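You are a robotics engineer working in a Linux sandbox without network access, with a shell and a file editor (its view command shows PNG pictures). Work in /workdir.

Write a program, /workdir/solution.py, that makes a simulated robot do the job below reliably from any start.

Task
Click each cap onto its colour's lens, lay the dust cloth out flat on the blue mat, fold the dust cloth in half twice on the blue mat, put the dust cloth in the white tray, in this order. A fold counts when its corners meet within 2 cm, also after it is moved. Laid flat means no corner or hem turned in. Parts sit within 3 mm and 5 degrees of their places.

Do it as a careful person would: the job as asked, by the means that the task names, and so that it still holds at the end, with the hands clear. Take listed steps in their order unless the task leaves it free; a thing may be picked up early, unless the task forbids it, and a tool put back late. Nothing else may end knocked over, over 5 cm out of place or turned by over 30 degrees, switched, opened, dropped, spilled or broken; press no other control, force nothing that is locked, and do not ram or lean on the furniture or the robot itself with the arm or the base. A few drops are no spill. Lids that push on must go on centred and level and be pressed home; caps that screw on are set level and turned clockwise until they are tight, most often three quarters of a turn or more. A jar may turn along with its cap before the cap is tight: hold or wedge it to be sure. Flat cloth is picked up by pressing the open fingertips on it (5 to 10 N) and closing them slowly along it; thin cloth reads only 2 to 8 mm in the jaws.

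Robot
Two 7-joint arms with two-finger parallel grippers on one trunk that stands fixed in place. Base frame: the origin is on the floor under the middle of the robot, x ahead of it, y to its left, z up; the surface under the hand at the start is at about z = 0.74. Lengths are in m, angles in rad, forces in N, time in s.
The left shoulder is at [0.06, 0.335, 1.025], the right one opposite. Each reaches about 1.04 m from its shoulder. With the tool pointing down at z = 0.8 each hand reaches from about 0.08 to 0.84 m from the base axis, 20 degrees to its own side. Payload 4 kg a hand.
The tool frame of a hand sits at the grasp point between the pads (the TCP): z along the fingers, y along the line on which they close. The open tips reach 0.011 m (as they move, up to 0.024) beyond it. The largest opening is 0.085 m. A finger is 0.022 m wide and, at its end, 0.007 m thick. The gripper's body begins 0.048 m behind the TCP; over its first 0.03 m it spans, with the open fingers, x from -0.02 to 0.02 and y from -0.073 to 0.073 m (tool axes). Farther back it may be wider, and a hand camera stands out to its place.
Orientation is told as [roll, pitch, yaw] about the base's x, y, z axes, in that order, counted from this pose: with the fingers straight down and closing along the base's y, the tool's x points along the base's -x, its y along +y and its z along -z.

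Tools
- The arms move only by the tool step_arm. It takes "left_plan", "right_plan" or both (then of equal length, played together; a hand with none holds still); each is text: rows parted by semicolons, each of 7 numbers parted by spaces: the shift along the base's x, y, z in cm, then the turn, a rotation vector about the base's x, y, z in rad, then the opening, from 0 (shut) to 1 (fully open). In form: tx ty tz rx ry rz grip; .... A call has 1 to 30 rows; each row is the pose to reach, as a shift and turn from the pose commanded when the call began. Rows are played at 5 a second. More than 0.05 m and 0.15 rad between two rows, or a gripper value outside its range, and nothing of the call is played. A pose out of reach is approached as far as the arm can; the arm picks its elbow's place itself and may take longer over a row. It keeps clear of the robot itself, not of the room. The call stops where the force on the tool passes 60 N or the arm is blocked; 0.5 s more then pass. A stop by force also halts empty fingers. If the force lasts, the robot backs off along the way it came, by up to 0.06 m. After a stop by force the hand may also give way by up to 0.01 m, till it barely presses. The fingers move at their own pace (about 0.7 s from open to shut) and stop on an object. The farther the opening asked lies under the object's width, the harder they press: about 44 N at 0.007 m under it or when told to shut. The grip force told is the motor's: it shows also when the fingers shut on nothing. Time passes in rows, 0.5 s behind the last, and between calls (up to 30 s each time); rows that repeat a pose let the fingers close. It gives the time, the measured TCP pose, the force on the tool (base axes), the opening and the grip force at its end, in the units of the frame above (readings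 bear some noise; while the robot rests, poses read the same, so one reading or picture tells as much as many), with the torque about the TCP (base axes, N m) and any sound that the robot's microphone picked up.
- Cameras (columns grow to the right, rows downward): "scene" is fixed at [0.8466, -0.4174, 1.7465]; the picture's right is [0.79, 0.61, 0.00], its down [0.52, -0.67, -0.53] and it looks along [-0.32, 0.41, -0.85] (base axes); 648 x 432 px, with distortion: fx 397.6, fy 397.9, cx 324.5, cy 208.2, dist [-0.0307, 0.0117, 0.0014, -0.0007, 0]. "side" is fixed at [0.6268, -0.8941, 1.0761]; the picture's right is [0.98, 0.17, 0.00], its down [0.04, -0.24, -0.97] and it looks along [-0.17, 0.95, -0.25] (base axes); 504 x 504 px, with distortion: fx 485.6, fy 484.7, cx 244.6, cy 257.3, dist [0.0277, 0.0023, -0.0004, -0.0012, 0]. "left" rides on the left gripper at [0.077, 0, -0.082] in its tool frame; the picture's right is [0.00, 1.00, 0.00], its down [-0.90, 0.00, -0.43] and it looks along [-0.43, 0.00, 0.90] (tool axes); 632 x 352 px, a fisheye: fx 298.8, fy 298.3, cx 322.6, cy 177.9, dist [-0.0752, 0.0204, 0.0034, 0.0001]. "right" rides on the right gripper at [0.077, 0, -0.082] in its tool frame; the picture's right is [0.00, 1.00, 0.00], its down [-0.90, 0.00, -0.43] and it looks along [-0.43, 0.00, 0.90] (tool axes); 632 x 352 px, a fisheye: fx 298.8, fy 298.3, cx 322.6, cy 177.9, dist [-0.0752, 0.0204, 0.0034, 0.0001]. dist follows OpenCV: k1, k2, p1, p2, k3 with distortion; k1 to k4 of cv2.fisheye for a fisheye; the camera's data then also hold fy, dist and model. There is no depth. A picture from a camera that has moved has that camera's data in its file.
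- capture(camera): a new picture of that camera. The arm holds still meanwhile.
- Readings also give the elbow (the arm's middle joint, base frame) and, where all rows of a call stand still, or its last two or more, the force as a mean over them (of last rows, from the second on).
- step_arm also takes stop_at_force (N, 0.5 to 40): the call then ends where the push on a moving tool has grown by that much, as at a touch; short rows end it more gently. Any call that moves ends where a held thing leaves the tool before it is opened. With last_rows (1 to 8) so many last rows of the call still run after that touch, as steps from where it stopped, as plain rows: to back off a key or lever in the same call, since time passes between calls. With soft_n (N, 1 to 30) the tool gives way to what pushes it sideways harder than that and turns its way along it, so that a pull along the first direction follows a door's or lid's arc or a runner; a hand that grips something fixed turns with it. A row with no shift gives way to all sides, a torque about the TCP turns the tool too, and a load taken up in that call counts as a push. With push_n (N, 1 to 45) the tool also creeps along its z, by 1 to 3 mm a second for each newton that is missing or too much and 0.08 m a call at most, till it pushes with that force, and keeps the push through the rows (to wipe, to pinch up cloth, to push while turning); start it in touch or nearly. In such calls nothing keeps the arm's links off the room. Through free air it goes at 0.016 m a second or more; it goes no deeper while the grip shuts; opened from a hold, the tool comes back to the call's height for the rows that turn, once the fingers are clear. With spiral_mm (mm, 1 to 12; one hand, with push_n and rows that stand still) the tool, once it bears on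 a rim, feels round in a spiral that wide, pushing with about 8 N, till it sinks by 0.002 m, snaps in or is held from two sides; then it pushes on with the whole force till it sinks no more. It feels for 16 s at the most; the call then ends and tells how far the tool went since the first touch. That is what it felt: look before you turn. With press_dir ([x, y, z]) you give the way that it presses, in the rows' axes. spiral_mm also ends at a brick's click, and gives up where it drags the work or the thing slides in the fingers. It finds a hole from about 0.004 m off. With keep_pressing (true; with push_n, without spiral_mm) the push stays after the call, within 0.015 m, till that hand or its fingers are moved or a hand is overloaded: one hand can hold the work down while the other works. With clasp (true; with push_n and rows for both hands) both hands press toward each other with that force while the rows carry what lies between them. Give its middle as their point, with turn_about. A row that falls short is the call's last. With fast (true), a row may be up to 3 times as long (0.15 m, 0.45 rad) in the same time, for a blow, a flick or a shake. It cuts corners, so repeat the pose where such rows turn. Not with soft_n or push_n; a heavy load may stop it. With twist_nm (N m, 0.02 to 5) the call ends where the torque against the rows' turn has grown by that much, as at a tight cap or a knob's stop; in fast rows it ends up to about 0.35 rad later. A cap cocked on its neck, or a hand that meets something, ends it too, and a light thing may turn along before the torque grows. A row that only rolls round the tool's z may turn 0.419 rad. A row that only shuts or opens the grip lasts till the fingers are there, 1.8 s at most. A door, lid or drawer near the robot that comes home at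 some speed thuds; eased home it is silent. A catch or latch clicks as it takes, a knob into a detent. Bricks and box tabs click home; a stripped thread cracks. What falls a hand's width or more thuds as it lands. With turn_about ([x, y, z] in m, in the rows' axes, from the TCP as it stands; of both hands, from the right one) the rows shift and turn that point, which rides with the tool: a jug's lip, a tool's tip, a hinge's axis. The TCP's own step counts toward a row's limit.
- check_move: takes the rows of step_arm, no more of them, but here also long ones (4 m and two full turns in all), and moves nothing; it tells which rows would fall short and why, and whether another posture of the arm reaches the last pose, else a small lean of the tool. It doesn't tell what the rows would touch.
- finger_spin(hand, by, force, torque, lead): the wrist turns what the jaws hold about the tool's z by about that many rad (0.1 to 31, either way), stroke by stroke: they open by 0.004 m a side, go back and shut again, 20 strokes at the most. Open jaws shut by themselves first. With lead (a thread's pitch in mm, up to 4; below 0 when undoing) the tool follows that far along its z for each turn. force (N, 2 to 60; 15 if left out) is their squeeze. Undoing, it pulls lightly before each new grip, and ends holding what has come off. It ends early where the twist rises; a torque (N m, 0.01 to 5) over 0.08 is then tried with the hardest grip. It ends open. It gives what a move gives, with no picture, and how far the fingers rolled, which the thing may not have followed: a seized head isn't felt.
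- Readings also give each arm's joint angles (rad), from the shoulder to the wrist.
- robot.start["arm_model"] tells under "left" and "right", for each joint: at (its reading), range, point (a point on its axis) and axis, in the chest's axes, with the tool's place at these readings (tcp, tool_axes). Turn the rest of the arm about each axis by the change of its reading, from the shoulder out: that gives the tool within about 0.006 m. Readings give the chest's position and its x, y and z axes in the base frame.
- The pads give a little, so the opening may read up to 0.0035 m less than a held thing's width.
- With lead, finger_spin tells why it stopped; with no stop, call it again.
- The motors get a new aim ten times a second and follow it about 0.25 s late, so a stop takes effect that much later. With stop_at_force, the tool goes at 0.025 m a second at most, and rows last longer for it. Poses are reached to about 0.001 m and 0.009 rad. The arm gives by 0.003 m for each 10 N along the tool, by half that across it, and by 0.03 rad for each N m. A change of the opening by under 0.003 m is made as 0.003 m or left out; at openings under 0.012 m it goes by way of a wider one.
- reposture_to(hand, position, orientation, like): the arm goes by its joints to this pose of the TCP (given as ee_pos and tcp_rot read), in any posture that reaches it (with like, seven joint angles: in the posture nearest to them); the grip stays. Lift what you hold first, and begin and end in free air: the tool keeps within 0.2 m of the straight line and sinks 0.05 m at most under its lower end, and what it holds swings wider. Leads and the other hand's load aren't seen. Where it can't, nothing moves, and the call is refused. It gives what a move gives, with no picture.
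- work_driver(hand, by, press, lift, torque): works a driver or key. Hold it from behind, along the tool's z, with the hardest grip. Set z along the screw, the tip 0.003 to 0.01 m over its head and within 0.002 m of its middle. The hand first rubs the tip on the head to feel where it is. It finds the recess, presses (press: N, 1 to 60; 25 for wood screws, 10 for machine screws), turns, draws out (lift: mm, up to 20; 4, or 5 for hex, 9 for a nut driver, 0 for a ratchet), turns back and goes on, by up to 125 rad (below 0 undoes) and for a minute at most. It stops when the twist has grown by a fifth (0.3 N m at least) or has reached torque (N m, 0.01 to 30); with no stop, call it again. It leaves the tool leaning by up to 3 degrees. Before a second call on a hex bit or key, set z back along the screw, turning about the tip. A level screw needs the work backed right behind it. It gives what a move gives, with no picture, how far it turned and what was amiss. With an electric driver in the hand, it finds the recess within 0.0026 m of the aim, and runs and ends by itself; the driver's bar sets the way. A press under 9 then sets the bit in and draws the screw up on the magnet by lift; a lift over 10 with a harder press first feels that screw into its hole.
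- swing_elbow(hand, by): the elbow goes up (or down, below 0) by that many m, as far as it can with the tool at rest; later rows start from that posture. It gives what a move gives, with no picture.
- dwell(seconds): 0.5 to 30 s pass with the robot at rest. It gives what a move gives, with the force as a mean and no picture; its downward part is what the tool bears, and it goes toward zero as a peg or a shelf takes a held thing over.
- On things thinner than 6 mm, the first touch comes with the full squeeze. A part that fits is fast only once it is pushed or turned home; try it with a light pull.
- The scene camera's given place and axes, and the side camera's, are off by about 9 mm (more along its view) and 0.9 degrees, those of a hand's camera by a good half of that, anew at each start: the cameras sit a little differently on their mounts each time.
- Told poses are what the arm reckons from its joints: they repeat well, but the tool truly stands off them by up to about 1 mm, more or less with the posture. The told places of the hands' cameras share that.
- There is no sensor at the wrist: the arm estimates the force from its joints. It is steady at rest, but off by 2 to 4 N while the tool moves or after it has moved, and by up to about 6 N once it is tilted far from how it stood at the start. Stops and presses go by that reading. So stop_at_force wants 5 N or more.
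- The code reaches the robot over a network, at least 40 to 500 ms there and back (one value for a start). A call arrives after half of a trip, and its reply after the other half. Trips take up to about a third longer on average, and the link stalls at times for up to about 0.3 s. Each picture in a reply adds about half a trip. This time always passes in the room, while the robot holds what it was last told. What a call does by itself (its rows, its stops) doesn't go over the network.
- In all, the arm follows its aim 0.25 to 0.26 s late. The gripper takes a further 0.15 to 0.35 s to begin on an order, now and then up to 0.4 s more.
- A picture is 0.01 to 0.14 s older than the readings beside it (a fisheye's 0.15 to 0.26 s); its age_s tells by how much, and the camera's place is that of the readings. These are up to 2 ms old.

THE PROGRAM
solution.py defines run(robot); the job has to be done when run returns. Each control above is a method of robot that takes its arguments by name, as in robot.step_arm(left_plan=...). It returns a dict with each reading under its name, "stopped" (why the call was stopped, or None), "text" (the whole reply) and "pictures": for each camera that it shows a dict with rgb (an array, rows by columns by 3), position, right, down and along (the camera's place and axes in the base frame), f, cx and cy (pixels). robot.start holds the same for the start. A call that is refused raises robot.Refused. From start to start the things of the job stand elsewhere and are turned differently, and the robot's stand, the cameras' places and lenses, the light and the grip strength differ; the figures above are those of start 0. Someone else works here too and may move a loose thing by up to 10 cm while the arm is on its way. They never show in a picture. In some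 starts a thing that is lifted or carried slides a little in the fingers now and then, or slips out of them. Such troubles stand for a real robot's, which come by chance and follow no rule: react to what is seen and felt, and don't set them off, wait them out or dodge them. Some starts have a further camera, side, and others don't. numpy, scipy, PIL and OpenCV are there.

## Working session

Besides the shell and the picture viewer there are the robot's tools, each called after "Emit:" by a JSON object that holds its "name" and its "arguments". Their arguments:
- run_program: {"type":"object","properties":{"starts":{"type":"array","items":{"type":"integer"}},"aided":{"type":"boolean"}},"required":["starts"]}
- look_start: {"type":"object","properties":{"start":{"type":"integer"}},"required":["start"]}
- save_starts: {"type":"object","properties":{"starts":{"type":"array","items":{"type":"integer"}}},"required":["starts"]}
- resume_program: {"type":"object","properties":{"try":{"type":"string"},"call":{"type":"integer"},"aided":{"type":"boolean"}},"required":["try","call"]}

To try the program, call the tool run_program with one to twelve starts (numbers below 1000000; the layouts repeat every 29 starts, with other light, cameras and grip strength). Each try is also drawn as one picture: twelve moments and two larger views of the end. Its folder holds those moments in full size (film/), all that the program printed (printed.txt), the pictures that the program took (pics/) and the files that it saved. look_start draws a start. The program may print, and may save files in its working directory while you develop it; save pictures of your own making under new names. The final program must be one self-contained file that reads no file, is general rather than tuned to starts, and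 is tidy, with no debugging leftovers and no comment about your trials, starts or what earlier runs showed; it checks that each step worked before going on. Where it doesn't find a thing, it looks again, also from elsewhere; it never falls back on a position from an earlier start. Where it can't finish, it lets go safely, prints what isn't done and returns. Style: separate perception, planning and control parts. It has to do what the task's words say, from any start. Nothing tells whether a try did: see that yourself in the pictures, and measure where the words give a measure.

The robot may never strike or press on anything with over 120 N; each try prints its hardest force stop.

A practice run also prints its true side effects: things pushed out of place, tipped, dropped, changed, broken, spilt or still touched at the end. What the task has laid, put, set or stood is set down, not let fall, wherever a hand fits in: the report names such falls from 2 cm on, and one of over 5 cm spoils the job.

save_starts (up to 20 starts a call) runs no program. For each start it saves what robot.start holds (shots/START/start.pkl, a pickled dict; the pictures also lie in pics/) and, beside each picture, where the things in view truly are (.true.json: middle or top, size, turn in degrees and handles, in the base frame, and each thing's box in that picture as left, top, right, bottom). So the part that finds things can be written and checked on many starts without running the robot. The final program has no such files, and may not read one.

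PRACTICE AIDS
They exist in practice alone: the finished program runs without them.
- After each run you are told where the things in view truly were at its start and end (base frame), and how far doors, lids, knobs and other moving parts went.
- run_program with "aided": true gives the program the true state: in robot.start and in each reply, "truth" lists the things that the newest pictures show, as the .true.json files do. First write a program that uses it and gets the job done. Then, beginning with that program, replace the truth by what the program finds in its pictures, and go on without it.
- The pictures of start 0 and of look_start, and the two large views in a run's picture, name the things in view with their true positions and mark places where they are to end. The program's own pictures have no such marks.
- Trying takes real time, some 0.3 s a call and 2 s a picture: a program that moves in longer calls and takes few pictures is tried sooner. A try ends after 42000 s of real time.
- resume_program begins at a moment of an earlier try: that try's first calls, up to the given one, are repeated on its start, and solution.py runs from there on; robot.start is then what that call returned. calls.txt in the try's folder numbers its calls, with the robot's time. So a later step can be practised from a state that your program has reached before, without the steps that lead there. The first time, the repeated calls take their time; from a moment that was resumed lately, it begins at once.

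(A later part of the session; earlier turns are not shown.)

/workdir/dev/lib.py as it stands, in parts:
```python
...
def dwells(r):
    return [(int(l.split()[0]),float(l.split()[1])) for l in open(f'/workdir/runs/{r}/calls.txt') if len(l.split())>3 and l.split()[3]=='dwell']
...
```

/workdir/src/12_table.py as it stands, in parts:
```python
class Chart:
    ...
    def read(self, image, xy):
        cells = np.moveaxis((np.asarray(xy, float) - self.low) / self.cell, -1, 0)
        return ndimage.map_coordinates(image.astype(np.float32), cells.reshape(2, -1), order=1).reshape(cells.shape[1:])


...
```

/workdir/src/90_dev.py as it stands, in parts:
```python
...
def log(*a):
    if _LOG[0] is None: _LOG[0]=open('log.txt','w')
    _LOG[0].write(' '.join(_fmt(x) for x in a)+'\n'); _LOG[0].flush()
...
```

```bash
cd /workdir; cat src/10_see.py src/12_table.py src/20_kin.py
```

```text
# ---------------------------------------------------------------------------
# Perception: cameras
# ---------------------------------------------------------------------------

# Hue range in degrees, least saturation, least brightness, and the RGB weights that bring it out.
PAINTS = {
    "purple": (250, 310, 0.16, 0.2, (0, -1, 1)),
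    "red": (340, 372, 0.25, 0.25, (1, -1.3, 0.3)),
    "yellow": (43, 72, 0.36, 0.4, (0, 1, -1)),
    "green": (100, 170, 0.18, 0.15, (-1, 1, 0)),
    "blue": (205, 235, 0.44, 0.3, (-1, 0, 1)),
    "mat": (195, 245, 0.14, 0.15, (-1, 0, 1)),
    "table": (26, 100, 0.03, 0.42, (1, 0, -1)),
    "cloth": (-10, 48, 0.46, 0.2, (1, -0.2, -0.8)),
    "warm": (-25, 62, 0.18, 0.2, (1, -0.2, -0.8)),
}
CAP_COLOURS = ("purple", "red", "yellow", "green", "blue")


class View:
    """A picture and its camera, whose told place is corrected by a mount (shift and turn)."""

    def __init__(self, picture, mount):
        self.rgb = picture["rgb"]  # DEV
        self.smooth = cv2.GaussianBlur(np.float32(picture["rgb"]) / 255, (0, 0), 0.6)
        self.hsv = cv2.cvtColor(self.smooth, cv2.COLOR_RGB2HSV)
        self.mount = mount
        self.told_place = np.array(picture["position"], float)
        self.told_axes = Rotation.from_matrix(np.array([picture[k] for k in ("right", "down", "along")]).T).as_matrix()
        self.focal = np.array([picture["f"], picture.get("fy", picture["f"])])
        self.middle = np.array([picture["cx"], picture["cy"]])
        self.matrix = np.array([[self.focal[0], 0, self.middle[0]], [0, self.focal[1], self.middle[1]], [0, 0, 1]])
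        self.fisheye = picture.get("model") == "fisheye"
        self.dist = np.array(picture.get("dist", [0] * 5), float)
        value = self.hsv[..., 2]
        self.brightness = value / np.percentile(np.append(value[self.paint("table")], 0.6), 60)

    def frame(self, mount=None):
        mount = self.mount if mount is None else mount
        return self.told_place + self.told_axes @ mount[:3], self.told_axes @ turn(mount[3:])

    def bearings(self, pixels):
        """Unit rays through pixels, in the camera's own axes."""
        undistort = cv2.fisheye.undistortPoints if self.fisheye else cv2.undistortPoints
        flat = undistort(np.asarray(pixels, float).reshape(-1, 1, 2), self.matrix, self.dist).reshape(-1, 2)
        rays = np.column_stack([flat, np.ones(len(flat))])
        return rays / np.linalg.norm(rays, axis=1, keepdims=True)

    def on_level(self, bearings, z, mount=None):
        """Where rays meet the level z."""
        place, axes = self.frame(mount)
        rays = bearings @ axes.T
        return place[:2] + rays[:, :2] * ((z - place[2]) / np.minimum(rays[:, 2:], -0.02))

    def project(self, points):
        place, axes = self.frame()
        x, y, z = np.moveaxis((np.asarray(points, float) - place) @ axes, -1, 0)
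        k = self.dist
        if self.fisheye:
            radius = np.maximum(np.hypot(x, y), 1e-9)
            angle = np.minimum(np.arctan2(radius, z), 1.5)
            scale = angle * np.polyval([*k[::-1], 1], angle ** 2) / radius
            x, y = x * scale, y * scale
        else:
            x, y = x / np.maximum(z, 1e-3), y / np.maximum(z, 1e-3)
            r2 = x * x + y * y
            scale = np.polyval([k[4], k[1], k[0], 1], r2)
            x, y = (x * scale + 2 * k[2] * x * y + k[3] * (r2 + 2 * x * x),
                    y * scale + 2 * k[3] * x * y + k[2] * (r2 + 2 * y * y))
        return np.stack([x, y], -1) * self.focal + self.middle

    def paint(self, name):
        """The pixels of a named colour."""
        low, high, saturation, brightness, _ = PAINTS[name]
        hue = (self.hsv[..., 0] - low) % 360
        return (hue <= high - low) & (self.hsv[..., 1] >= saturation) & (self.hsv[..., 2] >= brightness)

    def edges(self, name):
        """The edges of a named colour, to a fraction of a pixel."""
        return edges(self.smooth @ np.float32(PAINTS[name][4]))


def edges(level, contrast=0.08):
    """Where an image passes the middle between its highs and lows nearby."""
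    window = np.ones((7, 7), np.uint8)
    high, low = cv2.dilate(level, window), cv2.erode(level, window)
    level = level - (high + low) / 2
    found = []
    for step in ((0, 1), (1, 0)):
        ahead = np.roll(level, np.negative(step), (0, 1))
        crossing = (level * ahead < 0) & (high - low > contrast) & (np.abs(level - ahead) > 0.1 * (high - low))
        rows, columns = np.nonzero(crossing[:-1, :-1])
        share = level[rows, columns] / (level[rows, columns] - ahead[rows, columns])
        found.append(np.column_stack([columns + share * step[1], rows + share * step[0]]))
    return np.vstack(found)


class Chart:
    """A square grid over a part of the table: rows along x, columns along y."""

    def __init__(self, low, high, cell):
        self.low, self.cell = np.array(low, float), cell
        self.xy = np.stack(np.meshgrid(*(np.arange(a, b, cell) for a, b in zip(low, high)), indexing="ij"), -1)

    def draw(self, view, image, z):
        """An image of a view as it would look from straight above, were all of it at the level z."""
        pixels = view.project(np.dstack([self.xy, np.full(self.xy.shape[:2], z)])).astype(np.float32)
        return cv2.remap(image.astype(np.float32), pixels[..., 0], pixels[..., 1], cv2.INTER_LINEAR)

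    def place(self, cells):
        return self.low + self.cell * np.asarray(cells, float)

    def read(self, image, xy):
        cells = np.moveaxis((np.asarray(xy, float) - self.low) / self.cell, -1, 0)
        return ndimage.map_coordinates(image.astype(np.float32), cells.reshape(2, -1), order=1).reshape(cells.shape[1:])


def grown(mask, pixels):
    size = 2 * abs(pixels) + 1
    change = cv2.dilate if pixels > 0 else cv2.erode
    return change(mask.astype(np.uint8), cv2.getStructuringElement(cv2.MORPH_ELLIPSE, (size, size))) > 0


def patches(mask, least=1):
    """The connected parts of a mask, the largest first."""
    count, labels, stats, _ = cv2.connectedComponentsWithStats(mask.astype(np.uint8))
    sizes = stats[1:, cv2.CC_STAT_AREA]
    return [labels == k + 1 for k in np.argsort(-sizes) if sizes[k] >= least]


def within(mask, pixels):
    columns, rows = np.round(pixels).astype(int).T
    return mask[rows.clip(0, mask.shape[0] - 1), columns.clip(0, mask.shape[1] - 1)]


# ---------------------------------------------------------------------------
# Perception: the mat and the cameras' mounts
# ---------------------------------------------------------------------------

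class Rectangle(namedtuple("Rectangle", "x y yaw length width")):
    @property
    def middle(self):
        return np.array([self.x, self.y])

    @property
    def axes(self):
        return np.array([heading(self.yaw), heading(self.yaw + np.pi / 2)])

    @property
    def corners(self):
        signs = np.array([[-1, -1], [1, -1], [1, 1], [-1, 1]])
        return self.middle + (signs * [self.length / 2, self.width / 2]) @ self.axes

    def outside(self, xy):
        """How far points lie outside it; below 0 inside."""
        return (np.abs((xy - self.middle) @ self.axes.T) - [self.length / 2, self.width / 2]).max(-1)

    @classmethod
    def around(cls, xy):
        """The smallest one round some points, with its length along the side nearest to x."""
        middle, size, degrees = cv2.minAreaRect(np.float32(xy) * 1000)
        quarters = round(degrees / 90)
        length, width = size[::-1] if quarters % 2 else size
        return cls(middle[0] / 1000, middle[1] / 1000, np.radians(degrees - 90 * quarters), length / 1000, width / 1000)


def rough_mat(views):
    """The largest area of the mat's colour that the views show on the table."""
    chart = Chart((0.3, -0.9), (1.1, 0.9), 0.005)
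    seen = np.max([chart.draw(view, grown(view.paint("mat"), -1), MAT_Z) for view in views], 0) > 0.5
    found = patches(grown(grown(seen, -3), 3), 2000)
    if not found:
        raise Trouble("the blue mat is not in sight")
    return Rectangle.around(chart.xy[found[0]])


def mat_border(view, mat):
    """Rays to where the mat meets the bare table."""
    pixels = view.edges("mat")
    beside_table = grown(grown(view.paint("table"), -1), 4) & ~grown(grown(view.paint("cloth"), -1), 5)
    pixels = pixels[within(grown(grown(view.paint("mat"), -2), 5) & beside_table, pixels)]
    rays = view.bearings(pixels)
    xy = view.on_level(rays, MAT_Z)
    place = view.frame()[0]
    steep = np.linalg.norm(xy - place[:2], axis=1) < 1.4 * (place[2] - MAT_Z)
    return rays[steep & (np.abs(mat.outside(xy)) < 0.04)][::2]


def calibrate(views, mat, doubt=0.01):
    """Fits one camera's mount so that all its views agree on a mat, known to within some doubt; gives the mat."""
    borders = [mat_border(view, mat) for view in views]

    def errors(guess):
        mount, shape = guess[:6], Rectangle(*guess[6:])
        gaps = [np.minimum(*(shape.outside(view.on_level(rays, z, mount)) for z in (TABLE_Z, MAT_Z)))
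                for view, rays in zip(views, borders)]
        return np.concatenate(gaps)

    spread = [0.005, 0.005, 0.008] + [0.009] * 3 + [doubt * share for share in (1, 1, 2, 1.5, 1.5)]
    guess = fit(errors, [0] * 6 + list(mat), spread, narrowing(0.02, 0.001))
    views[0].mount[:] = guess[:6]
    DEBUG.update(cal=np.median(np.abs(errors(guess))), n=[len(b) for b in borders])  # DEV
    return Rectangle(*guess[6:])



def table_front(views, mat):
    """The x of the table's front edge: where the colour next changes on the way from the mat to the robot."""
    front = mat.x - mat.length / 2
    chart = Chart((front - 0.07, mat.y - mat.width / 2), (front - 0.003, mat.y + mat.width / 2), 0.001)
    change = 0
    for view in views:
        place = view.frame()[0]
        if abs(place[0] - front) < place[2] - TABLE_Z:
            seen = chart.draw(view, view.smooth, TABLE_Z)
            on_table = (chart.draw(view, view.paint("table"), TABLE_Z)[-5:] > 0.99).all(0) & seen.any(2).all(0)
            steps = np.linalg.norm(ndimage.gaussian_filter1d(seen, 1, axis=0, order=1), axis=2)
            change = change + np.minimum(steps[:, on_table], 0.02).sum(1)
    DEBUG["front"] = change  # DEV
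    return chart.low[0] + chart.cell * np.argmax(change[:-4]) if np.max(change) > 1 else None

# ---------------------------------------------------------------------------
# Planning: hand poses
# ---------------------------------------------------------------------------

TOOL_DOWN = np.diag([-1.0, 1.0, -1.0])
SHOULDER = {"left": np.array([0.06, 0.335, 1.025]), "right": np.array([0.06, -0.335, 1.025])}
UPPER_ARM, FOREARM = 0.42, 0.315
WRIST_BACK = 0.309
WRIST_NEAREST, WRIST_REACH, WRIST_FARTHEST = 0.252, 0.718, 0.731
WRIST_SLACK = 0.2
TIP_AHEAD = 0.024
FINGER_HALF_WIDTH = 0.011
FULL_OPENING = 0.085
# Balls (x, y, z, radius) in the tool frame that enclose a hand, its camera and its wrist.
HAND_BALLS = np.array([
    [0, 0, 0.008, 0.016], [0, 0.035, -0.035, 0.022], [0, -0.035, -0.035, 0.022],
    [0, 0.045, -0.07, 0.022], [0, -0.045, -0.07, 0.022], [0, 0, -0.11, 0.042],
    [0, 0, -0.16, 0.042], [0, 0, -0.21, 0.042], [0, 0, -0.26, 0.046], [0, 0, -0.309, 0.058],
    [0.085, 0, -0.098, 0.024], [0.058, 0.03, -0.155, 0.025], [0.058, -0.03, -0.155, 0.025],
    [-0.04, 0, -0.11, 0.026]])


def tool(yaw, tilt=0.0):
    """Tool axes at a yaw; a positive tilt points the fingers away from the camera's side."""
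    return turn(yaw * UP) @ turn([0, -tilt, 0]) @ TOOL_DOWN


def leaned(R, toward, angle):
    """The axes R leaned so that the fingers point toward an azimuth."""
    return turn(angle * np.array([np.sin(toward), -np.cos(toward), 0])) @ R


def wrist_distance(hand, tcp, R):
    return np.linalg.norm(tcp - WRIST_BACK * R[:, 2] - SHOULDER[hand])


def in_reach(hand, tips, R, limit=WRIST_REACH):
    """R, leaned about the fingertips as little as the arm's reach demands."""
    axis = unit(np.cross(R[:, 2], tips - SHOULDER[hand]))
    for angle in np.arange(0, 1.6, 0.01) * np.sign(wrist_distance(hand, tips - TIP_AHEAD * R[:, 2], R) - 0.5):
        leaning = turn(angle * axis) @ R
        if WRIST_NEAREST <= wrist_distance(hand, tips - TIP_AHEAD * leaning[:, 2], leaning) <= limit:
            break
    return leaning


def tip_ahead(grip):
    """How far the fingertips reach beyond the TCP at an opening."""
    return TIP_AHEAD - 0.013 * grip ** 2


def tips_of(pose):
    return pose.p + TIP_AHEAD * pose.R[:, 2]


def tips_at(hand, xy, height, R, grip=0.0, floor=MAT_Z, limit=WRIST_REACH):
    """The pose with the shut fingertips over xy, their lowest edge at a height over the floor."""
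    R = in_reach(hand, point(xy, floor + height), R, limit)
    edge = FINGER_HALF_WIDTH * abs(R[2, 0]) + 0.007 * abs(R[2, 1])
    return Pose(point(xy, floor + height + edge) - TIP_AHEAD * R[:, 2], R, grip)


def reachable(hand, pose):
    """A pose, leaned about the fingertips where the arm could not take it otherwise."""
    R = in_reach(hand, tips_of(pose), pose.R, WRIST_FARTHEST)
    return Pose(tips_of(pose) - TIP_AHEAD * R[:, 2], R, pose.grip)


def balls(pose):
    return pose.p + HAND_BALLS[:, :3] @ pose.R.T


def hand_gap(first, second):
    """The clearance between two hands."""
    apart = np.linalg.norm(balls(first)[:, None] - balls(second)[None], axis=2)
    return float((apart - HAND_BALLS[:, 3, None] - HAND_BALLS[None, :, 3]).min())


def swing_and_roll(first, second):
    """The turn that aligns two tools' fingers, and the roll about the fingers that then remains."""
    axis = np.cross(first[:, 2], second[:, 2])
    swing = axis * np.arctan2(np.linalg.norm(axis), first[:, 2] @ second[:, 2]) / max(np.linalg.norm(axis), 1e-9)
    rest = (turn(swing) @ first).T @ second
    return swing, float(np.arctan2(rest[1, 0], rest[0, 0]))


def rows_between(first, second, step, roll=None):
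    """How many rows a move takes, so that none goes farther than a step or turns too much."""
    swing, shortest = swing_and_roll(first.R, second.R)
    angle = np.hypot(np.linalg.norm(swing), shortest if roll is None else roll)
    return int(np.ceil(max(np.linalg.norm(second.p - first.p) / step, angle / 0.14, 1)))


def between(first, second, share, roll=None):
    swing, shortest = swing_and_roll(first.R, second.R)
    R = turn(share * swing) @ first.R @ turn(share * (shortest if roll is None else roll) * UP)
    return Pose(first.p + share * (second.p - first.p), R, second.grip)


def winding(hand, pose):
    """How far a pose rolls the wrist from its stop (0 to 2 pi), where the camera faces the raised elbow."""
    wrist = pose.p - WRIST_BACK * pose.R[:, 2]
    way = unit(wrist - SHOULDER[hand])
    span = min(np.linalg.norm(wrist - SHOULDER[hand]), UPPER_ARM + FOREARM)
    along = (UPPER_ARM ** 2 - FOREARM ** 2 + span ** 2) / (2 * span)
    elbow = SHOULDER[hand] + along * way + np.sqrt(max(UPPER_ARM ** 2 - along ** 2, 0)) * unit(UP - way * way[2])
    return -azimuth((elbow - wrist) @ pose.R) % (2 * np.pi)
```

```bash
cd /workdir; cat src/40_capjob.py src/22_capplan.py; cat dev/story.sh; cat dev/sum.py; cat exp/a3.py; cat exp/a4.py
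```

```text
# ---------------------------------------------------------------------------
# Control: the caps
# ---------------------------------------------------------------------------

DOWNWARD = [0, 0, -1]


class Capping:
    """The right hand puts each cap on its lens."""

    hand = "right"

    def __init__(self, arms, site):
        self.arms, self.mat = arms, site.mats[self.hand]
        front, side = self.mat.x - self.mat.length / 2, self.mat.y - self.mat.width / 2
        chart = Chart((front - 0.03, side - 0.4), (front + 0.44, side + 0.03), 0.002)
        views = site.views[self.hand][1:]
        self.lenses = find_lenses(views, chart, self.mat)
        if len(self.lenses) < len(CAP_COLOURS):
            site.visit({self.hand: search_poses(self.mat, (front + 0.1, side - 0.05))[:3]})
            self.lenses = {**find_lenses(site.views[self.hand][-3:], chart, self.mat), **self.lenses}
        if not self.lenses:
            raise Trouble("the lenses are not in sight")
        lenses = list(self.lenses.values())
        self.caps = {colour: cap for colour in CAP_COLOURS if (cap := agreed_cap(views, colour, lenses))}
        self.obstacles = Obstacles(chart, clutter(views, chart) & (chart.xy[..., 0] > front), lenses, self.caps.values())
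        self.carry_z = max(lens.top for lens in lenses) + 0.018
        # The middle of the held cap's underside, in the tool frame.
        self.offset = None
        self.failed_yaws = {colour: [] for colour in CAP_COLOURS}

    def cap_all(self):
        """Gives the colours that are left undone."""
        return [colour for colour in CAP_COLOURS if colour not in self.lenses or not self.cap(colour)]

    def cap(self, colour):
        for _ in range(8):
            try:
                self.pick(colour)
                self.put_on(colour)
                return True
            except Trouble as trouble:
                print(f"{colour} cap: {trouble}")
                log("TROUBLE", colour, trouble)  # DEV
                with suppress(Trouble):
                    self.let_go(colour)
        return False

    def let_go(self, colour):
        if self.arms.holds(self.hand):
            self.put_back(colour)
        self.rise()

    def move(self, pose, **options):
        return self.arms.follow([{self.hand: pose}], **options)

    def set_grip(self, grip):
        self.move(self.arms.pose(self.hand)._replace(grip=grip))

    def look(self):
        return self.arms.look(self.hand)[0]

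    def rise(self):
        now = self.arms.pose(self.hand)
        self.move(now._replace(p=point(now.p, max(now.p[2], self.carry_z + TIP_AHEAD + 0.003))))

    def yaw_for(self, colour, pose_at, failed=()):
        others = [cap for name, cap in self.caps.items() if name != colour]
        return best_yaw(self.hand, pose_at, lambda *shape: self.obstacles.clearance(*shape, others),
                        self.arms.winding(self.hand), failed)

    def search(self, colour):
        """Looks from above, and from several places, for a cap that is not where it was."""
        self.rise()
        near = self.caps.pop(colour).xy if colour in self.caps else self.lenses[colour].xy
        poses = search_poses(self.mat, near)
        poses[:2] = sorted(poses[:2], key=lambda pose: abs(winding(self.hand, pose) - self.arms.winding(self.hand)))
        for pose in poses:
            self.arms.travel({self.hand: pose})
            view = self.look()
            self.caps.update({name: found[0] for name in [*self.caps, colour]
                              if (found := find_caps(view, name, self.lenses.values()))})
            if colour in self.caps:
                return
        raise Trouble("it is not in sight")

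    def pick(self, colour):
        if colour not in self.caps:
            self.search(colour)
        cap = self.caps[colour]
        grip, middle = cap_grip(cap), point(cap.xy, TABLE_Z)
        yaw = self.yaw_for(colour, lambda yaw: cap_pose(middle, yaw, grip), self.failed_yaws[colour])
        log(colour, cap, DEBUG["yaw"])  # DEV
        self.arms.travel({self.hand: cap_pose(point(cap.xy, self.carry_z), yaw, grip)})
        if not self.grasp(colour, middle, yaw):
            self.search(colour)
            if np.linalg.norm(self.caps[colour].xy - cap.xy) < 0.005:
                self.failed_yaws[colour].append(yaw)
            raise Trouble("it was not between the fingers")
        self.rise()

    def grasp(self, colour, middle, yaw):
        """Lowers the open fingers round a cap and shuts them if it is still there; tells whether they have it."""
        cap = self.caps[colour]
        down = cap_pose(middle, yaw, 2 * cap.radius / FULL_OPENING)._replace(grip=cap_grip(cap))
        self.move(down._replace(p=down.p + 0.025 * UP))
        self.move(down, stop_at_force=8)
        middle = middle + max(0, self.arms.pose(self.hand).p[2] - down.p[2] - 0.001) * UP
        there = cap_near(self.look(), colour, middle, cap.radius)
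        log(" grasp", middle, there, DEBUG.get("held"))  # DEV
        if there is None or np.linalg.norm(there - middle) > 0.005:
            return False
        self.clasp(middle)
        there = cap_near(self.look(), colour, middle, cap.radius)
        if there is None or abs(self.arms.width(self.hand) - 2 * cap.radius) > 0.004:
            self.set_grip(down.grip)
            return False
        self.note_offset(there)
        return True

    def note_offset(self, middle):
        pose = self.arms.pose(self.hand)
        self.offset = (middle - pose.p) @ pose.R

    def clasp(self, middle):
        self.note_offset(middle)
        self.set_grip(0)

    def held_at(self, middle, R):
        return Pose(middle - R @ self.offset, R, 0)

    def put_on(self, colour):
        """Carries the held cap to its lens and clicks it on."""
        lens, cap = self.lenses[colour], self.caps[colour]
        grip = cap_grip(cap)
        R = tool(self.yaw_for(colour, lambda yaw: cap_pose(point(lens.xy, lens.top + 0.015), yaw, grip)), CAP_TILT)
        above = point(lens.xy, self.carry_z)
        self.arms.travel({self.hand: self.held_at(above, R)})
        there = cap_near(self.look(), colour, above, cap.radius)
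        log(" carry", DEBUG["yaw"], "slid", there is not None and there - above, DEBUG["held"], self.arms.width(self.hand))  # DEV
        if self.arms.width(self.hand) < cap.radius:
            self.set_grip(grip)
            self.search(colour)
            raise Trouble("it left the fingers on the way")
        if there is None or np.linalg.norm(there - above) > 0.0035:
            raise Trouble("it has slid in the fingers")
        snaps = self.arms.snaps
        if not self.seat(lens, R):
            raise Trouble("it did not find its seat")
        self.set_grip(grip)
        self.rise()
        if self.arms.snaps == snaps:
            self.press_home(colour)
        seat = cap_seat(self.look(), colour, lens)
        log(" seat", self.arms.snaps - snaps, seat, DEBUG["seat"], true_cap(self.arms, colour))  # DEV
        if seat == "home" or seat == "proud" and self.arms.snaps > snaps:
            del self.caps[colour]
        elif seat == "proud":
            self.take_off(colour)
            raise Trouble("it sat askew")
        else:
            self.search(colour)
            raise Trouble("it is not on its lens")

    def seat(self, lens, R):
        """Feels for the barrel with the held cap; tells whether the cap has sunk over it."""
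        for _ in range(2):
            self.move(self.held_at(point(lens.xy, lens.top + 0.003), R))
            self.arms.play({self.hand: [self.arms.pose(self.hand)] * 12}, push_n=14, press_dir=DOWNWARD, spiral_mm=5)
            depth = lens.top - (self.arms.pose(self.hand).p + R @ self.offset)[2]
            log(" push depth %.4f" % depth, self.arms.force(self.hand)[2], [l[-28:] for l in self.arms.reading["text"].splitlines() if "went since" in l], str(self.arms.reading["stopped"])[30:75])  # DEV
            if depth > 0.005:
                return True
        return False

    def put_back(self, colour):
        """Sets the held cap down where it was first taken from, which levels it again."""
        self.rise()
        middle, grip = point(self.caps[colour].xy, TABLE_Z), cap_grip(self.caps[colour])
        R = tool(self.yaw_for(colour, lambda yaw: cap_pose(middle, yaw, grip)), CAP_TILT)
        self.arms.travel({self.hand: self.held_at(point(middle, self.carry_z), R)})
        self.move(self.held_at(middle + 0.025 * UP, R))
        self.move(self.held_at(middle - 0.004 * UP, R), stop_at_force=8)
        self.set_grip(grip)
        self.search(colour)

    def take_off(self, colour):
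        """Lifts a cap that sits askew off its lens and sets it down."""
        lens, grip = self.lenses[colour], cap_grip(self.caps[colour])
        middle = point(lens.xy, lens.shoulder + 0.004)
        pose = cap_pose(middle, self.yaw_for(colour, lambda yaw: cap_pose(middle + 0.025 * UP, yaw, grip)), grip)
        self.arms.travel({self.hand: pose._replace(p=pose.p + 0.04 * UP)})
        self.move(pose, stop_at_force=8)
        self.clasp(middle)
        self.put_back(colour)

    def press_home(self, colour):
        """Presses on a cap with the shut fingertips, harder each time, till it snaps."""
        lens, snaps = self.lenses[colour], self.arms.snaps
        top = point(lens.xy, lens.shoulder + CAP_HEIGHT + 0.002)
        yaw = self.yaw_for(colour, lambda yaw: pressing_pose(top + 0.015 * UP, yaw))
        self.set_grip(0)
        self.arms.travel({self.hand: pressing_pose(top + 0.015 * UP, yaw)})
        self.move(pressing_pose(top - 0.01 * UP, yaw), stop_at_force=8)
        self.arms.play({self.hand: [self.arms.pose(self.hand)] * 10}, push_n=45, press_dir=DOWNWARD, keep_pressing=True)
        log(" press", self.arms.snaps - snaps, self.arms.force(self.hand) / 1000, self.arms.pose(self.hand).p - top)  # DEV
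        if self.arms.snaps == snaps:
            now = self.arms.pose(self.hand)
            with suppress(Trouble):
                self.move(now._replace(p=now.p - 0.0035 * UP), step=0.001)
            log(" more", self.arms.snaps - snaps, self.arms.force(self.hand) / 1000, self.arms.pose(self.hand).p - top)  # DEV
        self.move(pressing_pose(top + 0.02 * UP, yaw))
        self.move(cap_pose(top + 0.025 * UP, yaw, 1))


# ---------------------------------------------------------------------------
# Planning: how to hold a cap
# ---------------------------------------------------------------------------

CAP_TILT = 0.25
CAP_PLAY = 0.007
# Balls (x, y, z, radius) in the tool frame along the camera's view of what lies between the fingers.
SIGHT_BALLS = np.array([[0.023, 0, -0.016, 0.012], [0.035, 0, -0.03, 0.01], [0.046, 0, -0.044, 0.008]])


class Obstacles:
    """What stands on the table besides the caps: low clutter, the lenses, and tall things behind them."""

    def __init__(self, chart, cluttered, lenses, caps):
        self.chart, self.lenses = chart, lenses
        for cap in caps:
            cluttered = cluttered & (np.linalg.norm(chart.xy - cap.xy, axis=2) > cap.radius + 0.005)
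        behind = chart.xy[..., 0] > max(lens.x for lens in lenses) + 0.065
        self.to_low = ndimage.distance_transform_edt(~cluttered) * chart.cell
        self.to_tall = ndimage.distance_transform_edt(~(cluttered & behind)) * chart.cell

    def clearance(self, middles, radii, caps):
        """The least clearance of some balls from these things and some caps."""
        xy = middles[:, :2]
        charted = np.clip(xy, self.chart.xy[0, 0], self.chart.xy[-1, -1])
        sides = [(self.chart.read(self.to_low, charted), TABLE_Z + 0.035),
                 (self.chart.read(self.to_tall, charted), TABLE_Z + 0.26)]
        sides += [(np.linalg.norm(xy - lens.xy, axis=1) - lens.band, lens.top + 0.004) for lens in self.lenses]
        sides += [(np.linalg.norm(xy - cap.xy, axis=1) - cap.radius, TABLE_Z + 0.02) for cap in caps]
        return min((np.hypot(side.clip(0), (middles[:, 2] - top).clip(0)) - radii).min() for side, top in sides)


def finger_balls(grip):
    """Balls (x, y, z, radius) in the tool frame round the fingers at an opening."""
    half = grip * FULL_OPENING / 2
    pads = [[x, half + 0.004, z, 0.005] for x in (-0.007, 0, 0.007) for z in (0.017, 0.005)]
    one = np.array(pads + [[0, half + 0.008, -0.01, 0.012], [0, half + 0.014, -0.03, 0.016]])
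    return np.vstack([one, one * [1, -1, 1, 1]])


def cap_pose(middle, yaw, grip):
    """The pose in which the fingers hold a cap whose underside is at this point."""
    R = tool(yaw, CAP_TILT)
    lowest = FINGER_HALF_WIDTH * np.sin(CAP_TILT) + 0.001
    return Pose(middle + lowest * UP - tip_ahead(grip) * R[:, 2], R, grip)


def cap_grip(cap):
    return 2 * (cap.radius + CAP_PLAY) / FULL_OPENING


def pressing_pose(top, yaw):
    """The pose with the shut fingertips flat on a point."""
    return Pose(top + TIP_AHEAD * UP, tool(yaw), 0)


def best_yaw(hand, pose_at, clearance, wound, failed=()):
    """The yaw whose pose is clear, in reach and in sight, unlike those that failed, and rolls the wrist little from a winding."""
    def merit(yaw):
        pose = pose_at(yaw)
        roll = winding(hand, pose)
        reach = WRIST_REACH - wrist_distance(hand, point(pose.p, TABLE_Z + 0.1), pose.R)
        room, sight = (clearance(pose.p + shape[:, :3] @ pose.R.T, shape[:, 3])
                       for shape in (np.vstack([finger_balls(pose.grip), HAND_BALLS[3:]]), SIGHT_BALLS))
        repeats = sum(abs(wrap(yaw - other)) < 0.7 for other in failed)
        return (min(room, 0.008) + 0.4 * min(sight, 0.002) - 0.004 * repeats + 5 * min(reach, 0)
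                + 0.05 * min(abs(wrap(roll)) - 0.45, 0) - 0.0006 * abs(roll - wound))

    yaw = max(np.arange(-np.pi, np.pi, 0.1), key=merit)
    DEBUG["yaw"] = "yaw %.1f merit %.0f" % (yaw, 1000 * merit(yaw))  # DEV
    return yaw

#!/bin/bash
# story.sh run starts...
r=$1; shift
for s in "$@"; do echo "== $s"; python3 - <<P
import re
out=[]
for l in open('/workdir/runs/${r}_start$s/log.txt'):
    l=l.strip()
    if m:=re.match(r'CLOTH overview t(\d+).*open (\S+)',l): out.append('t%s:%s'%m.groups())
    elif l.startswith('flat? True'): out.append('FLAT')
    elif m:=re.match(r'spread \((\S+?)[ )]',l): out.append('spread(%s)'%m[1])
    elif m:=re.match(r'span (\S+)',l): out.append('s%.0f'%(2000*float(m[1])))
    elif l.startswith('slide'): out.append('slide')
    elif m:=re.match(r'CLOTH half.*\] (.*) open',l): out.append('half '+m[1])
    elif m:=re.match(r'(before|stow|scooped).*max (\d+) w(\S+)',l): out.append('%s=%s'%m.groups()[:2]+(' w'+m[3])*(m[1]=='scooped'))
    elif l.startswith(('TROUBLE','DONE','CRASH','CAPS')): out.append('<'+l.replace('TROUBLE ','')[:60]+'>')
print(' '.join(out))
P
done
import sys,re,glob
for d in sorted(glob.glob(f'/workdir/runs/{sys.argv[1]}_start*')):
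    t=open(d+'/log.txt').read(); g=lambda p: re.findall(p,t)
    print(d.split('start')[-1].rjust(3),'caps',*g(r'CAPS (.*)'),'| spreads',len(g(r'\nspread')),'slides',len(g(r' slide ')),'| half',*g(r'CLOTH half.*\] (\d\d:.*) open'),'| before',*g(r'before (.*) w'),'| end',*g(r'  stow (.*) w')[-1:],'|',*g(r'DONE (.*)'),*g(r'(CRASH)'))
    tr=g(r'TROUBLE (.*)')
    if tr: print('      ','; '.join(f'{x} x{tr.count(x)}' for x in dict.fromkeys(tr)))
CLOTH_TRIES=1
def run(robot):
    try:
        A=Arms(robot); S=Site(A); save_site(A,S); W=ClothWork(A,S); DEBUG['lenient']=1
        log('DONE',W.finish())
    except Exception as e:
        import traceback; log('CRASH',traceback.format_exc()[-600:])
CLOTH_TRIES=3
def run(robot):
    try:
        A=Arms(robot); S=Site(A); save_site(A,S); W=ClothWork(A,S)
        try:
            W.shakes=variant([0,1,2,3,4,5]); W.shake_out(W.overview())
        except Trouble as t: log('TROUBLE',t); W.let_go()
        log('DONE',W.finish(),A.reading['time_s'])
    except Exception as e:
        import traceback; log('CRASH',traceback.format_exc()[-600:])
```

```bash
cd /workdir; cat runs/161_start1/log.txt | tail -30; ls runs/161_start1/pics | tail -8; ls dev; cat dev/t5.py | head -30
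```

```text
  at [16.7 -6.6] [4.0 -9.5] [8.0 -8.9] [18.3 -10.4]
 scoop overhang 0.0233 (l c3 w14.1 [-18.5 7.1 -15.2])
   scooped [-6.6 -3.0] [-2.5 -3.4] [0.6 -4.0] max 21 w14.1
TROUBLE the fingers did not get all four corners
 CLOTH then t332 [403 7.0 752] [396 5.0 770] 10:19 20:21 21:5 30:4 31:19 32:21 open 0.25 top 0.773
straighten 339.0000 [-0.991, 0.555, -1.143, 1.536, 0.508, 1.381, 1.377]
straighten 347.1000 [-0.988, 0.545, -1.131, 1.541, 0.499, 1.372, 1.384]
 CLOTH overview t351 [420 11.0 699] [407 8.0 701] 10:13 20:16 21:5 30:6 31:14 32:16 open 0.23 top 0.772
  released [139 49] [136 62] [132 63] [133 49]
tray left [640 330 91 265 215] 1.0000 None
folded [469 -70 -90 196 145] area 0.762 True ([-3.3 -4.0] [-30 -2.1 -0.1 3.4 6.3] 463)
   stow [-13.2 -1.8] [-14.5 -4.7] [-0.5 -6.0] max 16 w85.1
in tray 0.3610
   before [-12.7 -4.2] [-13.4 -7.2] [0.5 -6.0] max 16 w85.1
   drawn [-7.5 -4.2] [-7.9 -8.3] [1.9 -5.8] max 15 w59.3
  at [13.6 0.6] [6.2 -3.6] [5.8 -7.7] [15.5 -5.2]
 scoop overhang 0.0233 (l c3 w4.7 [-14.5 2.3 -19.5])
   scooped [-0.5 -3.1] [1.2 -7.9] [4.5 -16.5] max 18 w4.7
tray left [580 324 92 265 215] 0.5000 None
tray left [637 332 103 265 215] 0.8750 None
folded [571 318 104 193 160] area 1.016 True ([-6.3 11.1] [-12.6 -2.5 0.1 4.7 9.8] 282)
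   stow [11.0 -0.1] [12.6 -4.3] [6.4 -15.7] max 21 w85.1
in tray 0.0419
tray left [637 332 104 265 215] 1.0000 None
folded [635 335 158 199 148] area 1.008 False ([-0.2 -0.6] [-0.6 -0.6 -0.2 0.4 0.5] 8)
TROUBLE the second fold is askew
 CLOTH then t438 [530 387 747] [533 387 749] 10:4 20:9 21:6 30:6 31:6 32:7 open 0.27 top 0.776
straighten 442.4000 [-0.981, 0.548, -1.126, 1.532, 0.497, 1.382, 1.386]
straighten 447.6000 [-0.984, 0.552, -1.134, 1.536, 0.506, 1.381, 1.382]
DONE (folding the cloth putting the cloth in the tray) 447.6000
221_left.json
221_left.png
229_left.json
229_left.png
234_left.json
234_left.png
241_left.json
241_left.png
base0.py
cam.py
colors.py
edit.py
film.py
ik.py
last.py
last3.sh
layouts.py
lg.sh
lib.py
masks.py
names.py
orth.py
ov.py
ovs.py
pick.py
story.sh
strip.py
sum.py
t1.py
t2.py
t3.py
t4.py
t5.py
t6.py
t7.py
t_b2.py
t_bot.py
t_bundle.py
t_c.py
t_cal.py
t_cor.py
t_fit.py
t_flat.py
t_hover.py
t_lens.py
t_mat.py
t_plan.py
t_res.py
t_res2.py
t_scene.py
t_sp.py
t_tray.py
t_tray0.py
t_w.py
top.py
top2.py
zoom.py
"""t5.py RUN_startS ...: the two looks of the second fold"""
from lib import *
rows=[]
for r in sys.argv[1:]:
    L=[l.split() for l in open(f'/workdir/runs/{r}/calls.txt') if len(l.split())>3 and l.split()[0].isdigit()]
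    k=[int(l[0]) for l in L if l[3].startswith('reposture')][-1]
    ds=[c for c,t in dwells(r) if c>k][:2]; im=[]
    for c in ds: im+=[cv2.resize(cv2.imread(f)[:,70:562],(320,229),interpolation=cv2.INTER_AREA) for f in files(r,c)[:2]]
    rows.append(np.hstack(im))
cv2.imwrite('/workdir/v/a.png',np.vstack(rows))
```

```bash
cd /workdir; cat dev/lib.py | head -60; cat dev/strip.py; ls runs/161_start1/pics | tail -14; python3 - <<P
import cv2,numpy as np
ims=[cv2.imread(f'runs/161_start1/pics/{n}_left.png') for n in (221,229,234,241)]
cv2.imwrite('v/a.png',np.vstack([np.hstack(ims[:2]),np.hstack(ims[2:])]))
P
```

```text
import sys,glob,json,pickle; sys.path.insert(0,'/workdir/dev'); sys.path.insert(0,'/workdir')
from cam import load; from layouts import things; from montage import montage
for _f in sorted(glob.glob('/workdir/src/[0-8]*.py')): exec(compile(open(_f).read(),_f,'exec'))
def files(r,call):
    """pictures taken by the captures that follow this dwell call"""
    r='/workdir/runs/'+r; L=[l.split() for l in open(r+'/calls.txt') if len(l.split())>3 and l.split()[0].isdigit()]
    caps=[int(l[0]) for l in L if l[3]=='capture']; fs=[f for f in sorted(glob.glob(r+'/pics/*.png')) if not f.split('/')[-1].startswith('000')]
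    caps=caps[len(caps)-len(fs):]; out=[]; k=call+1
    while k in caps: out.append(fs[caps.index(k)]); k+=1
    return out
def views(r,call):
    d=pickle.load(open(f'/workdir/runs/{r}/site.pkl','rb'))
    return [View(load(f),d['mounts'][f.split('_')[-1][:-4]]) for f in files(r,call)],Rectangle(*d['mat'])
def dwells(r):
    return [(int(l.split()[0]),float(l.split()[1])) for l in open(f'/workdir/runs/{r}/calls.txt') if len(l.split())>3 and l.split()[3]=='dwell']
def at(r,t): return min(dwells(r),key=lambda d:abs(d[1]-t))[0]
def crop(v,xy,h,size=330,z=0.748):
    P=v.project(np.array([[xy[0]+i*h,xy[1]+j*h,z] for i in(-1,1) for j in(-1,1)])); c=v.project(np.array([xy[0],xy[1],z])); n=int(np.ptp(P,axis=0).max())
    return cv2.resize(cv2.getRectSubPix(v.rgb[:,:,::-1].copy(),(n,n),tuple(map(float,c))),(size,size),interpolation=cv2.INTER_CUBIC)
import sys,glob,cv2
sys.path.insert(0,'/workdir/dev')
from lib import *
# strip.py cols scale run_start:cam:idx ... : middle parts of pictures
ims=[];lab=[]
for a in sys.argv[3:]:
    r,cam,k=a.split(':'); f=sorted(glob.glob(f'/workdir/runs/{r}/pics/*{cam}.png'))[int(k)]
    im=cv2.imread(f); im=cv2.resize(im[:352,90:540],None,fx=float(sys.argv[2]),fy=float(sys.argv[2]),interpolation=cv2.INTER_AREA); ims.append(im); lab.append(r.replace('_start','/')+' '+f.split('/')[-1][:-4])
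montage(ims,int(sys.argv[1]),'/workdir/v/m1.png',1,lab)
202_right.json
202_right.png
207_left.json
207_left.png
212_left.json
212_left.png
221_left.json
221_left.png
229_left.json
229_left.png
234_left.json
234_left.png
241_left.json
241_left.png
```

View /workdir/v/a.png

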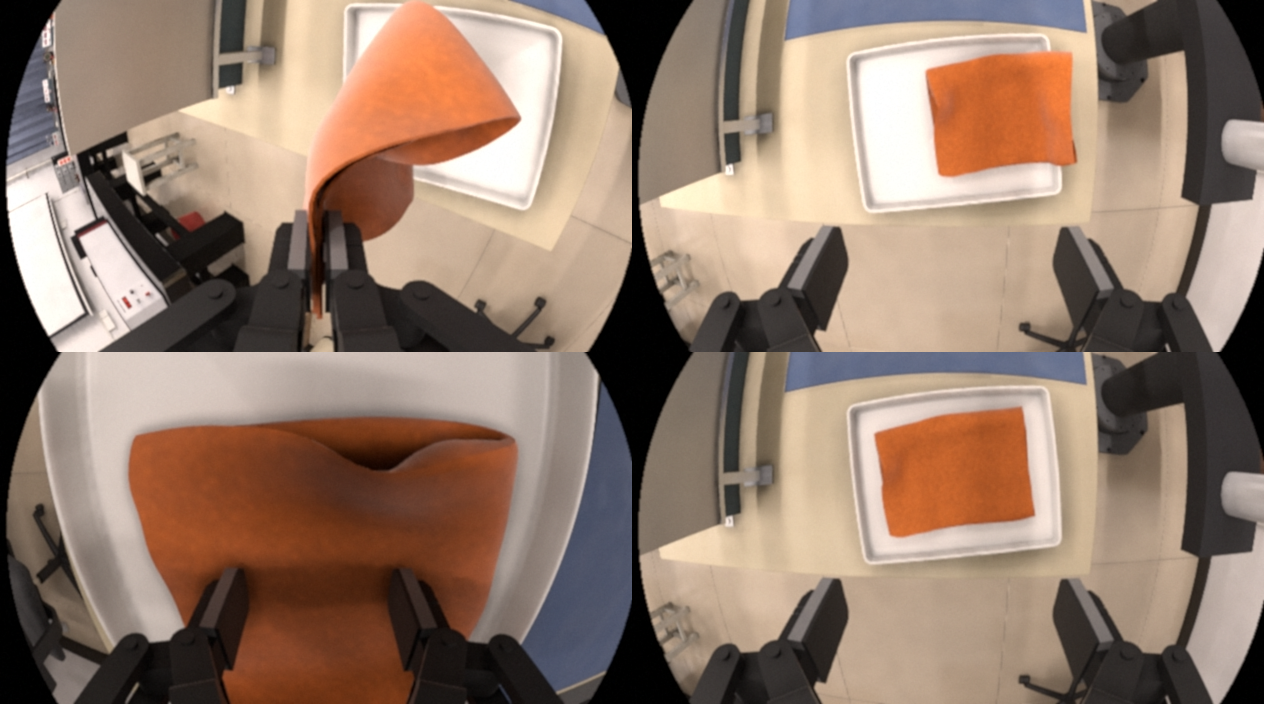

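```bash
cd /workdir/dev; cat > t8.py <<'P'
"""all 'carry' tray looks: fit vs. later fit"""
from lib import *
import re
rows=[]
for d in sorted(glob.glob('/workdir/runs/1[3-6]*_start*')):
    try: t=open(d+'/log.txt').read()
    except: continue
    L=t.split('\n')
    for i,l in enumerate(L):
        if l.strip().startswith('scooped') and i+2<len(L):
            nx=[x for x in L[i+1:i+6] if x.startswith('tray')]
            pv=[x for x in L[:i] if x.startswith('tray')]
            if len(nx)>=2: print(d.split('/')[-1],pv[-1][5:45] if pv else '','|',nx[0][10:45],'|',nx[1][10:45])
P
python3 t8.py
```

```text
156_start23 left [699 344 34 266 216] 1.0000 None | [699 343 36 266 215] 0.5417 None | [699 344 35 266 216] 1.0000 None
157_start26 left [680 485 53 264 214] 1.0000 None | [682 486 54 264 215] 0.7917 None | [680 486 54 264 215] 1.0000 None
158_start23 left [699 344 35 266 216] 1.0000 None | None 0 None | [699 344 34 266 216] 1.0000 None
159_start10 right [603 394 13.7 266 214] 1.0000 None | None 0 None | [674 490 -0.0 265 215] 0.0000 None
159_start20 left [613 445 23 265 215] 1.0000 None | [613 445 23 265 215] 0.6667 None | [613 446 23 265 215] 1.0000 None
159_start23 left [700 344 35 266 216] 1.0000 None | None 0 None | [699 344 35 266 216] 1.0000 None
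159_start26 left [680 485 54 264 215] 1.0000 None | [682 486 54 265 215] 0.6667 None | [681 485 54 264 215] 1.0000 None
159_start5 left [597 332 -50 265 215] 1.0000 None | [597 332 -51 265 215] 0.5833 None | [597 332 -50 265 215] 1.0000 None
160_start1 left [640 331 91 265 215] 1.0000 None | [640 330 93 265 215] 0.7500 None | None 0 None
160_start21 left [629 381 28 265 215] 1.0000 None | [628 381 28 265 215] 0.7083 None | [629 381 28 265 215] 1.0000 None
161_start1 left [640 330 91 265 215] 1.0000 None | [580 324 92 265 215] 0.5000 None | [637 332 103 265 215] 0.8750 None
161_start24 left [648 489 20 265 215] 1.0000 None | [648 490 18.8 265 215] 0.7917 None | [648 489 20.0 265 215] 1.0000 None
```

```bash
cd /workdir; grep -n "tray\|stow\|TROUBLE\|DONE" runs/159_start10/log.txt; for d in runs/*_start*; do [ -f $d/log.txt ] && python3 - "$d" <<'P'
import sys,re,numpy as np
t=open(sys.argv[1]+'/log.txt').read()
m=re.findall(r'tray (left|right) \[(\S+) (\S+) (\S+).*?\] (\S+)',t)
m=[x for x in m if float(x[4])>0.69]
if len(m)>1:
    p=np.array([[float(x[1]),float(x[2])] for x in m])
    if np.ptp(p,axis=0).max()>8: print(sys.argv[1],[(x[0][0],x[1],x[2],x[4][:4]) for x in m])
P
done 2>/dev/null
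```

```text
61:tray left [674 490 0.0 265 215] 0.0000 None
62:tray right [603 394 13.7 266 214] 1.0000 None
64:   stow [5.0 -2.1] [9.0 -0.1] [0.1 4.0] max 12 w85.1
65:in tray 0.4171
71:tray left None 0 None
72:tray left [674 490 -0.0 265 215] 0.0000 None
73:tray right [605 394 11.2 266 215] 1.0000 None
75:   stow [1.9 -6.0] [5.9 -11.1] [6.0 -0.1] max 14 w85.1
76:in tray -0.0258
77:DONE () 440.5000
```

```bash
cd /workdir; ls runs/159_start10 runs/159_start10/film; cat runs/159_start10/printed.txt | tail; ls runs/159_start10/pics | tail -12; cd dev; python3 - <<P
from lib import *
r='159_start10'
print(dwells(r)[-8:])
P
```

```text
runs/159_start10:
calls.txt
film
film.png
log.txt
pics
printed.txt
site.pkl
solution.py

runs/159_start10/film:
00_0s.png
01_30s.png
02_54s.png
03_79s.png
04_96s.png
05_130s.png
06_163s.png
07_205s.png
08_241s.png
09_309s.png
10_364s.png
11_441s.png
Done: the lenses are capped and the folded cloth is in the tray.
254_left.json
254_left.png
258_right.json
258_right.png
264_left.json
264_left.png
273_left.json
273_left.png
280_left.json
280_left.png
285_right.json
285_right.png
[(205, 348.4), (213, 359.6), (218, 365.2), (222, 373.2), (227, 387.5), (235, 413.5), (242, 426.4), (246, 435.1)]
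```

```bash
cd /workdir; python3 - <<P
import cv2,numpy as np
ims=[cv2.imread(f'runs/159_start10/pics/{n}.png') for n in ('254_left','258_right','273_left','280_left')]
cv2.imwrite('v/a.png',np.vstack([np.hstack(ims[:2]),np.hstack(ims[2:])]))
P
```

```text
(no output)
```

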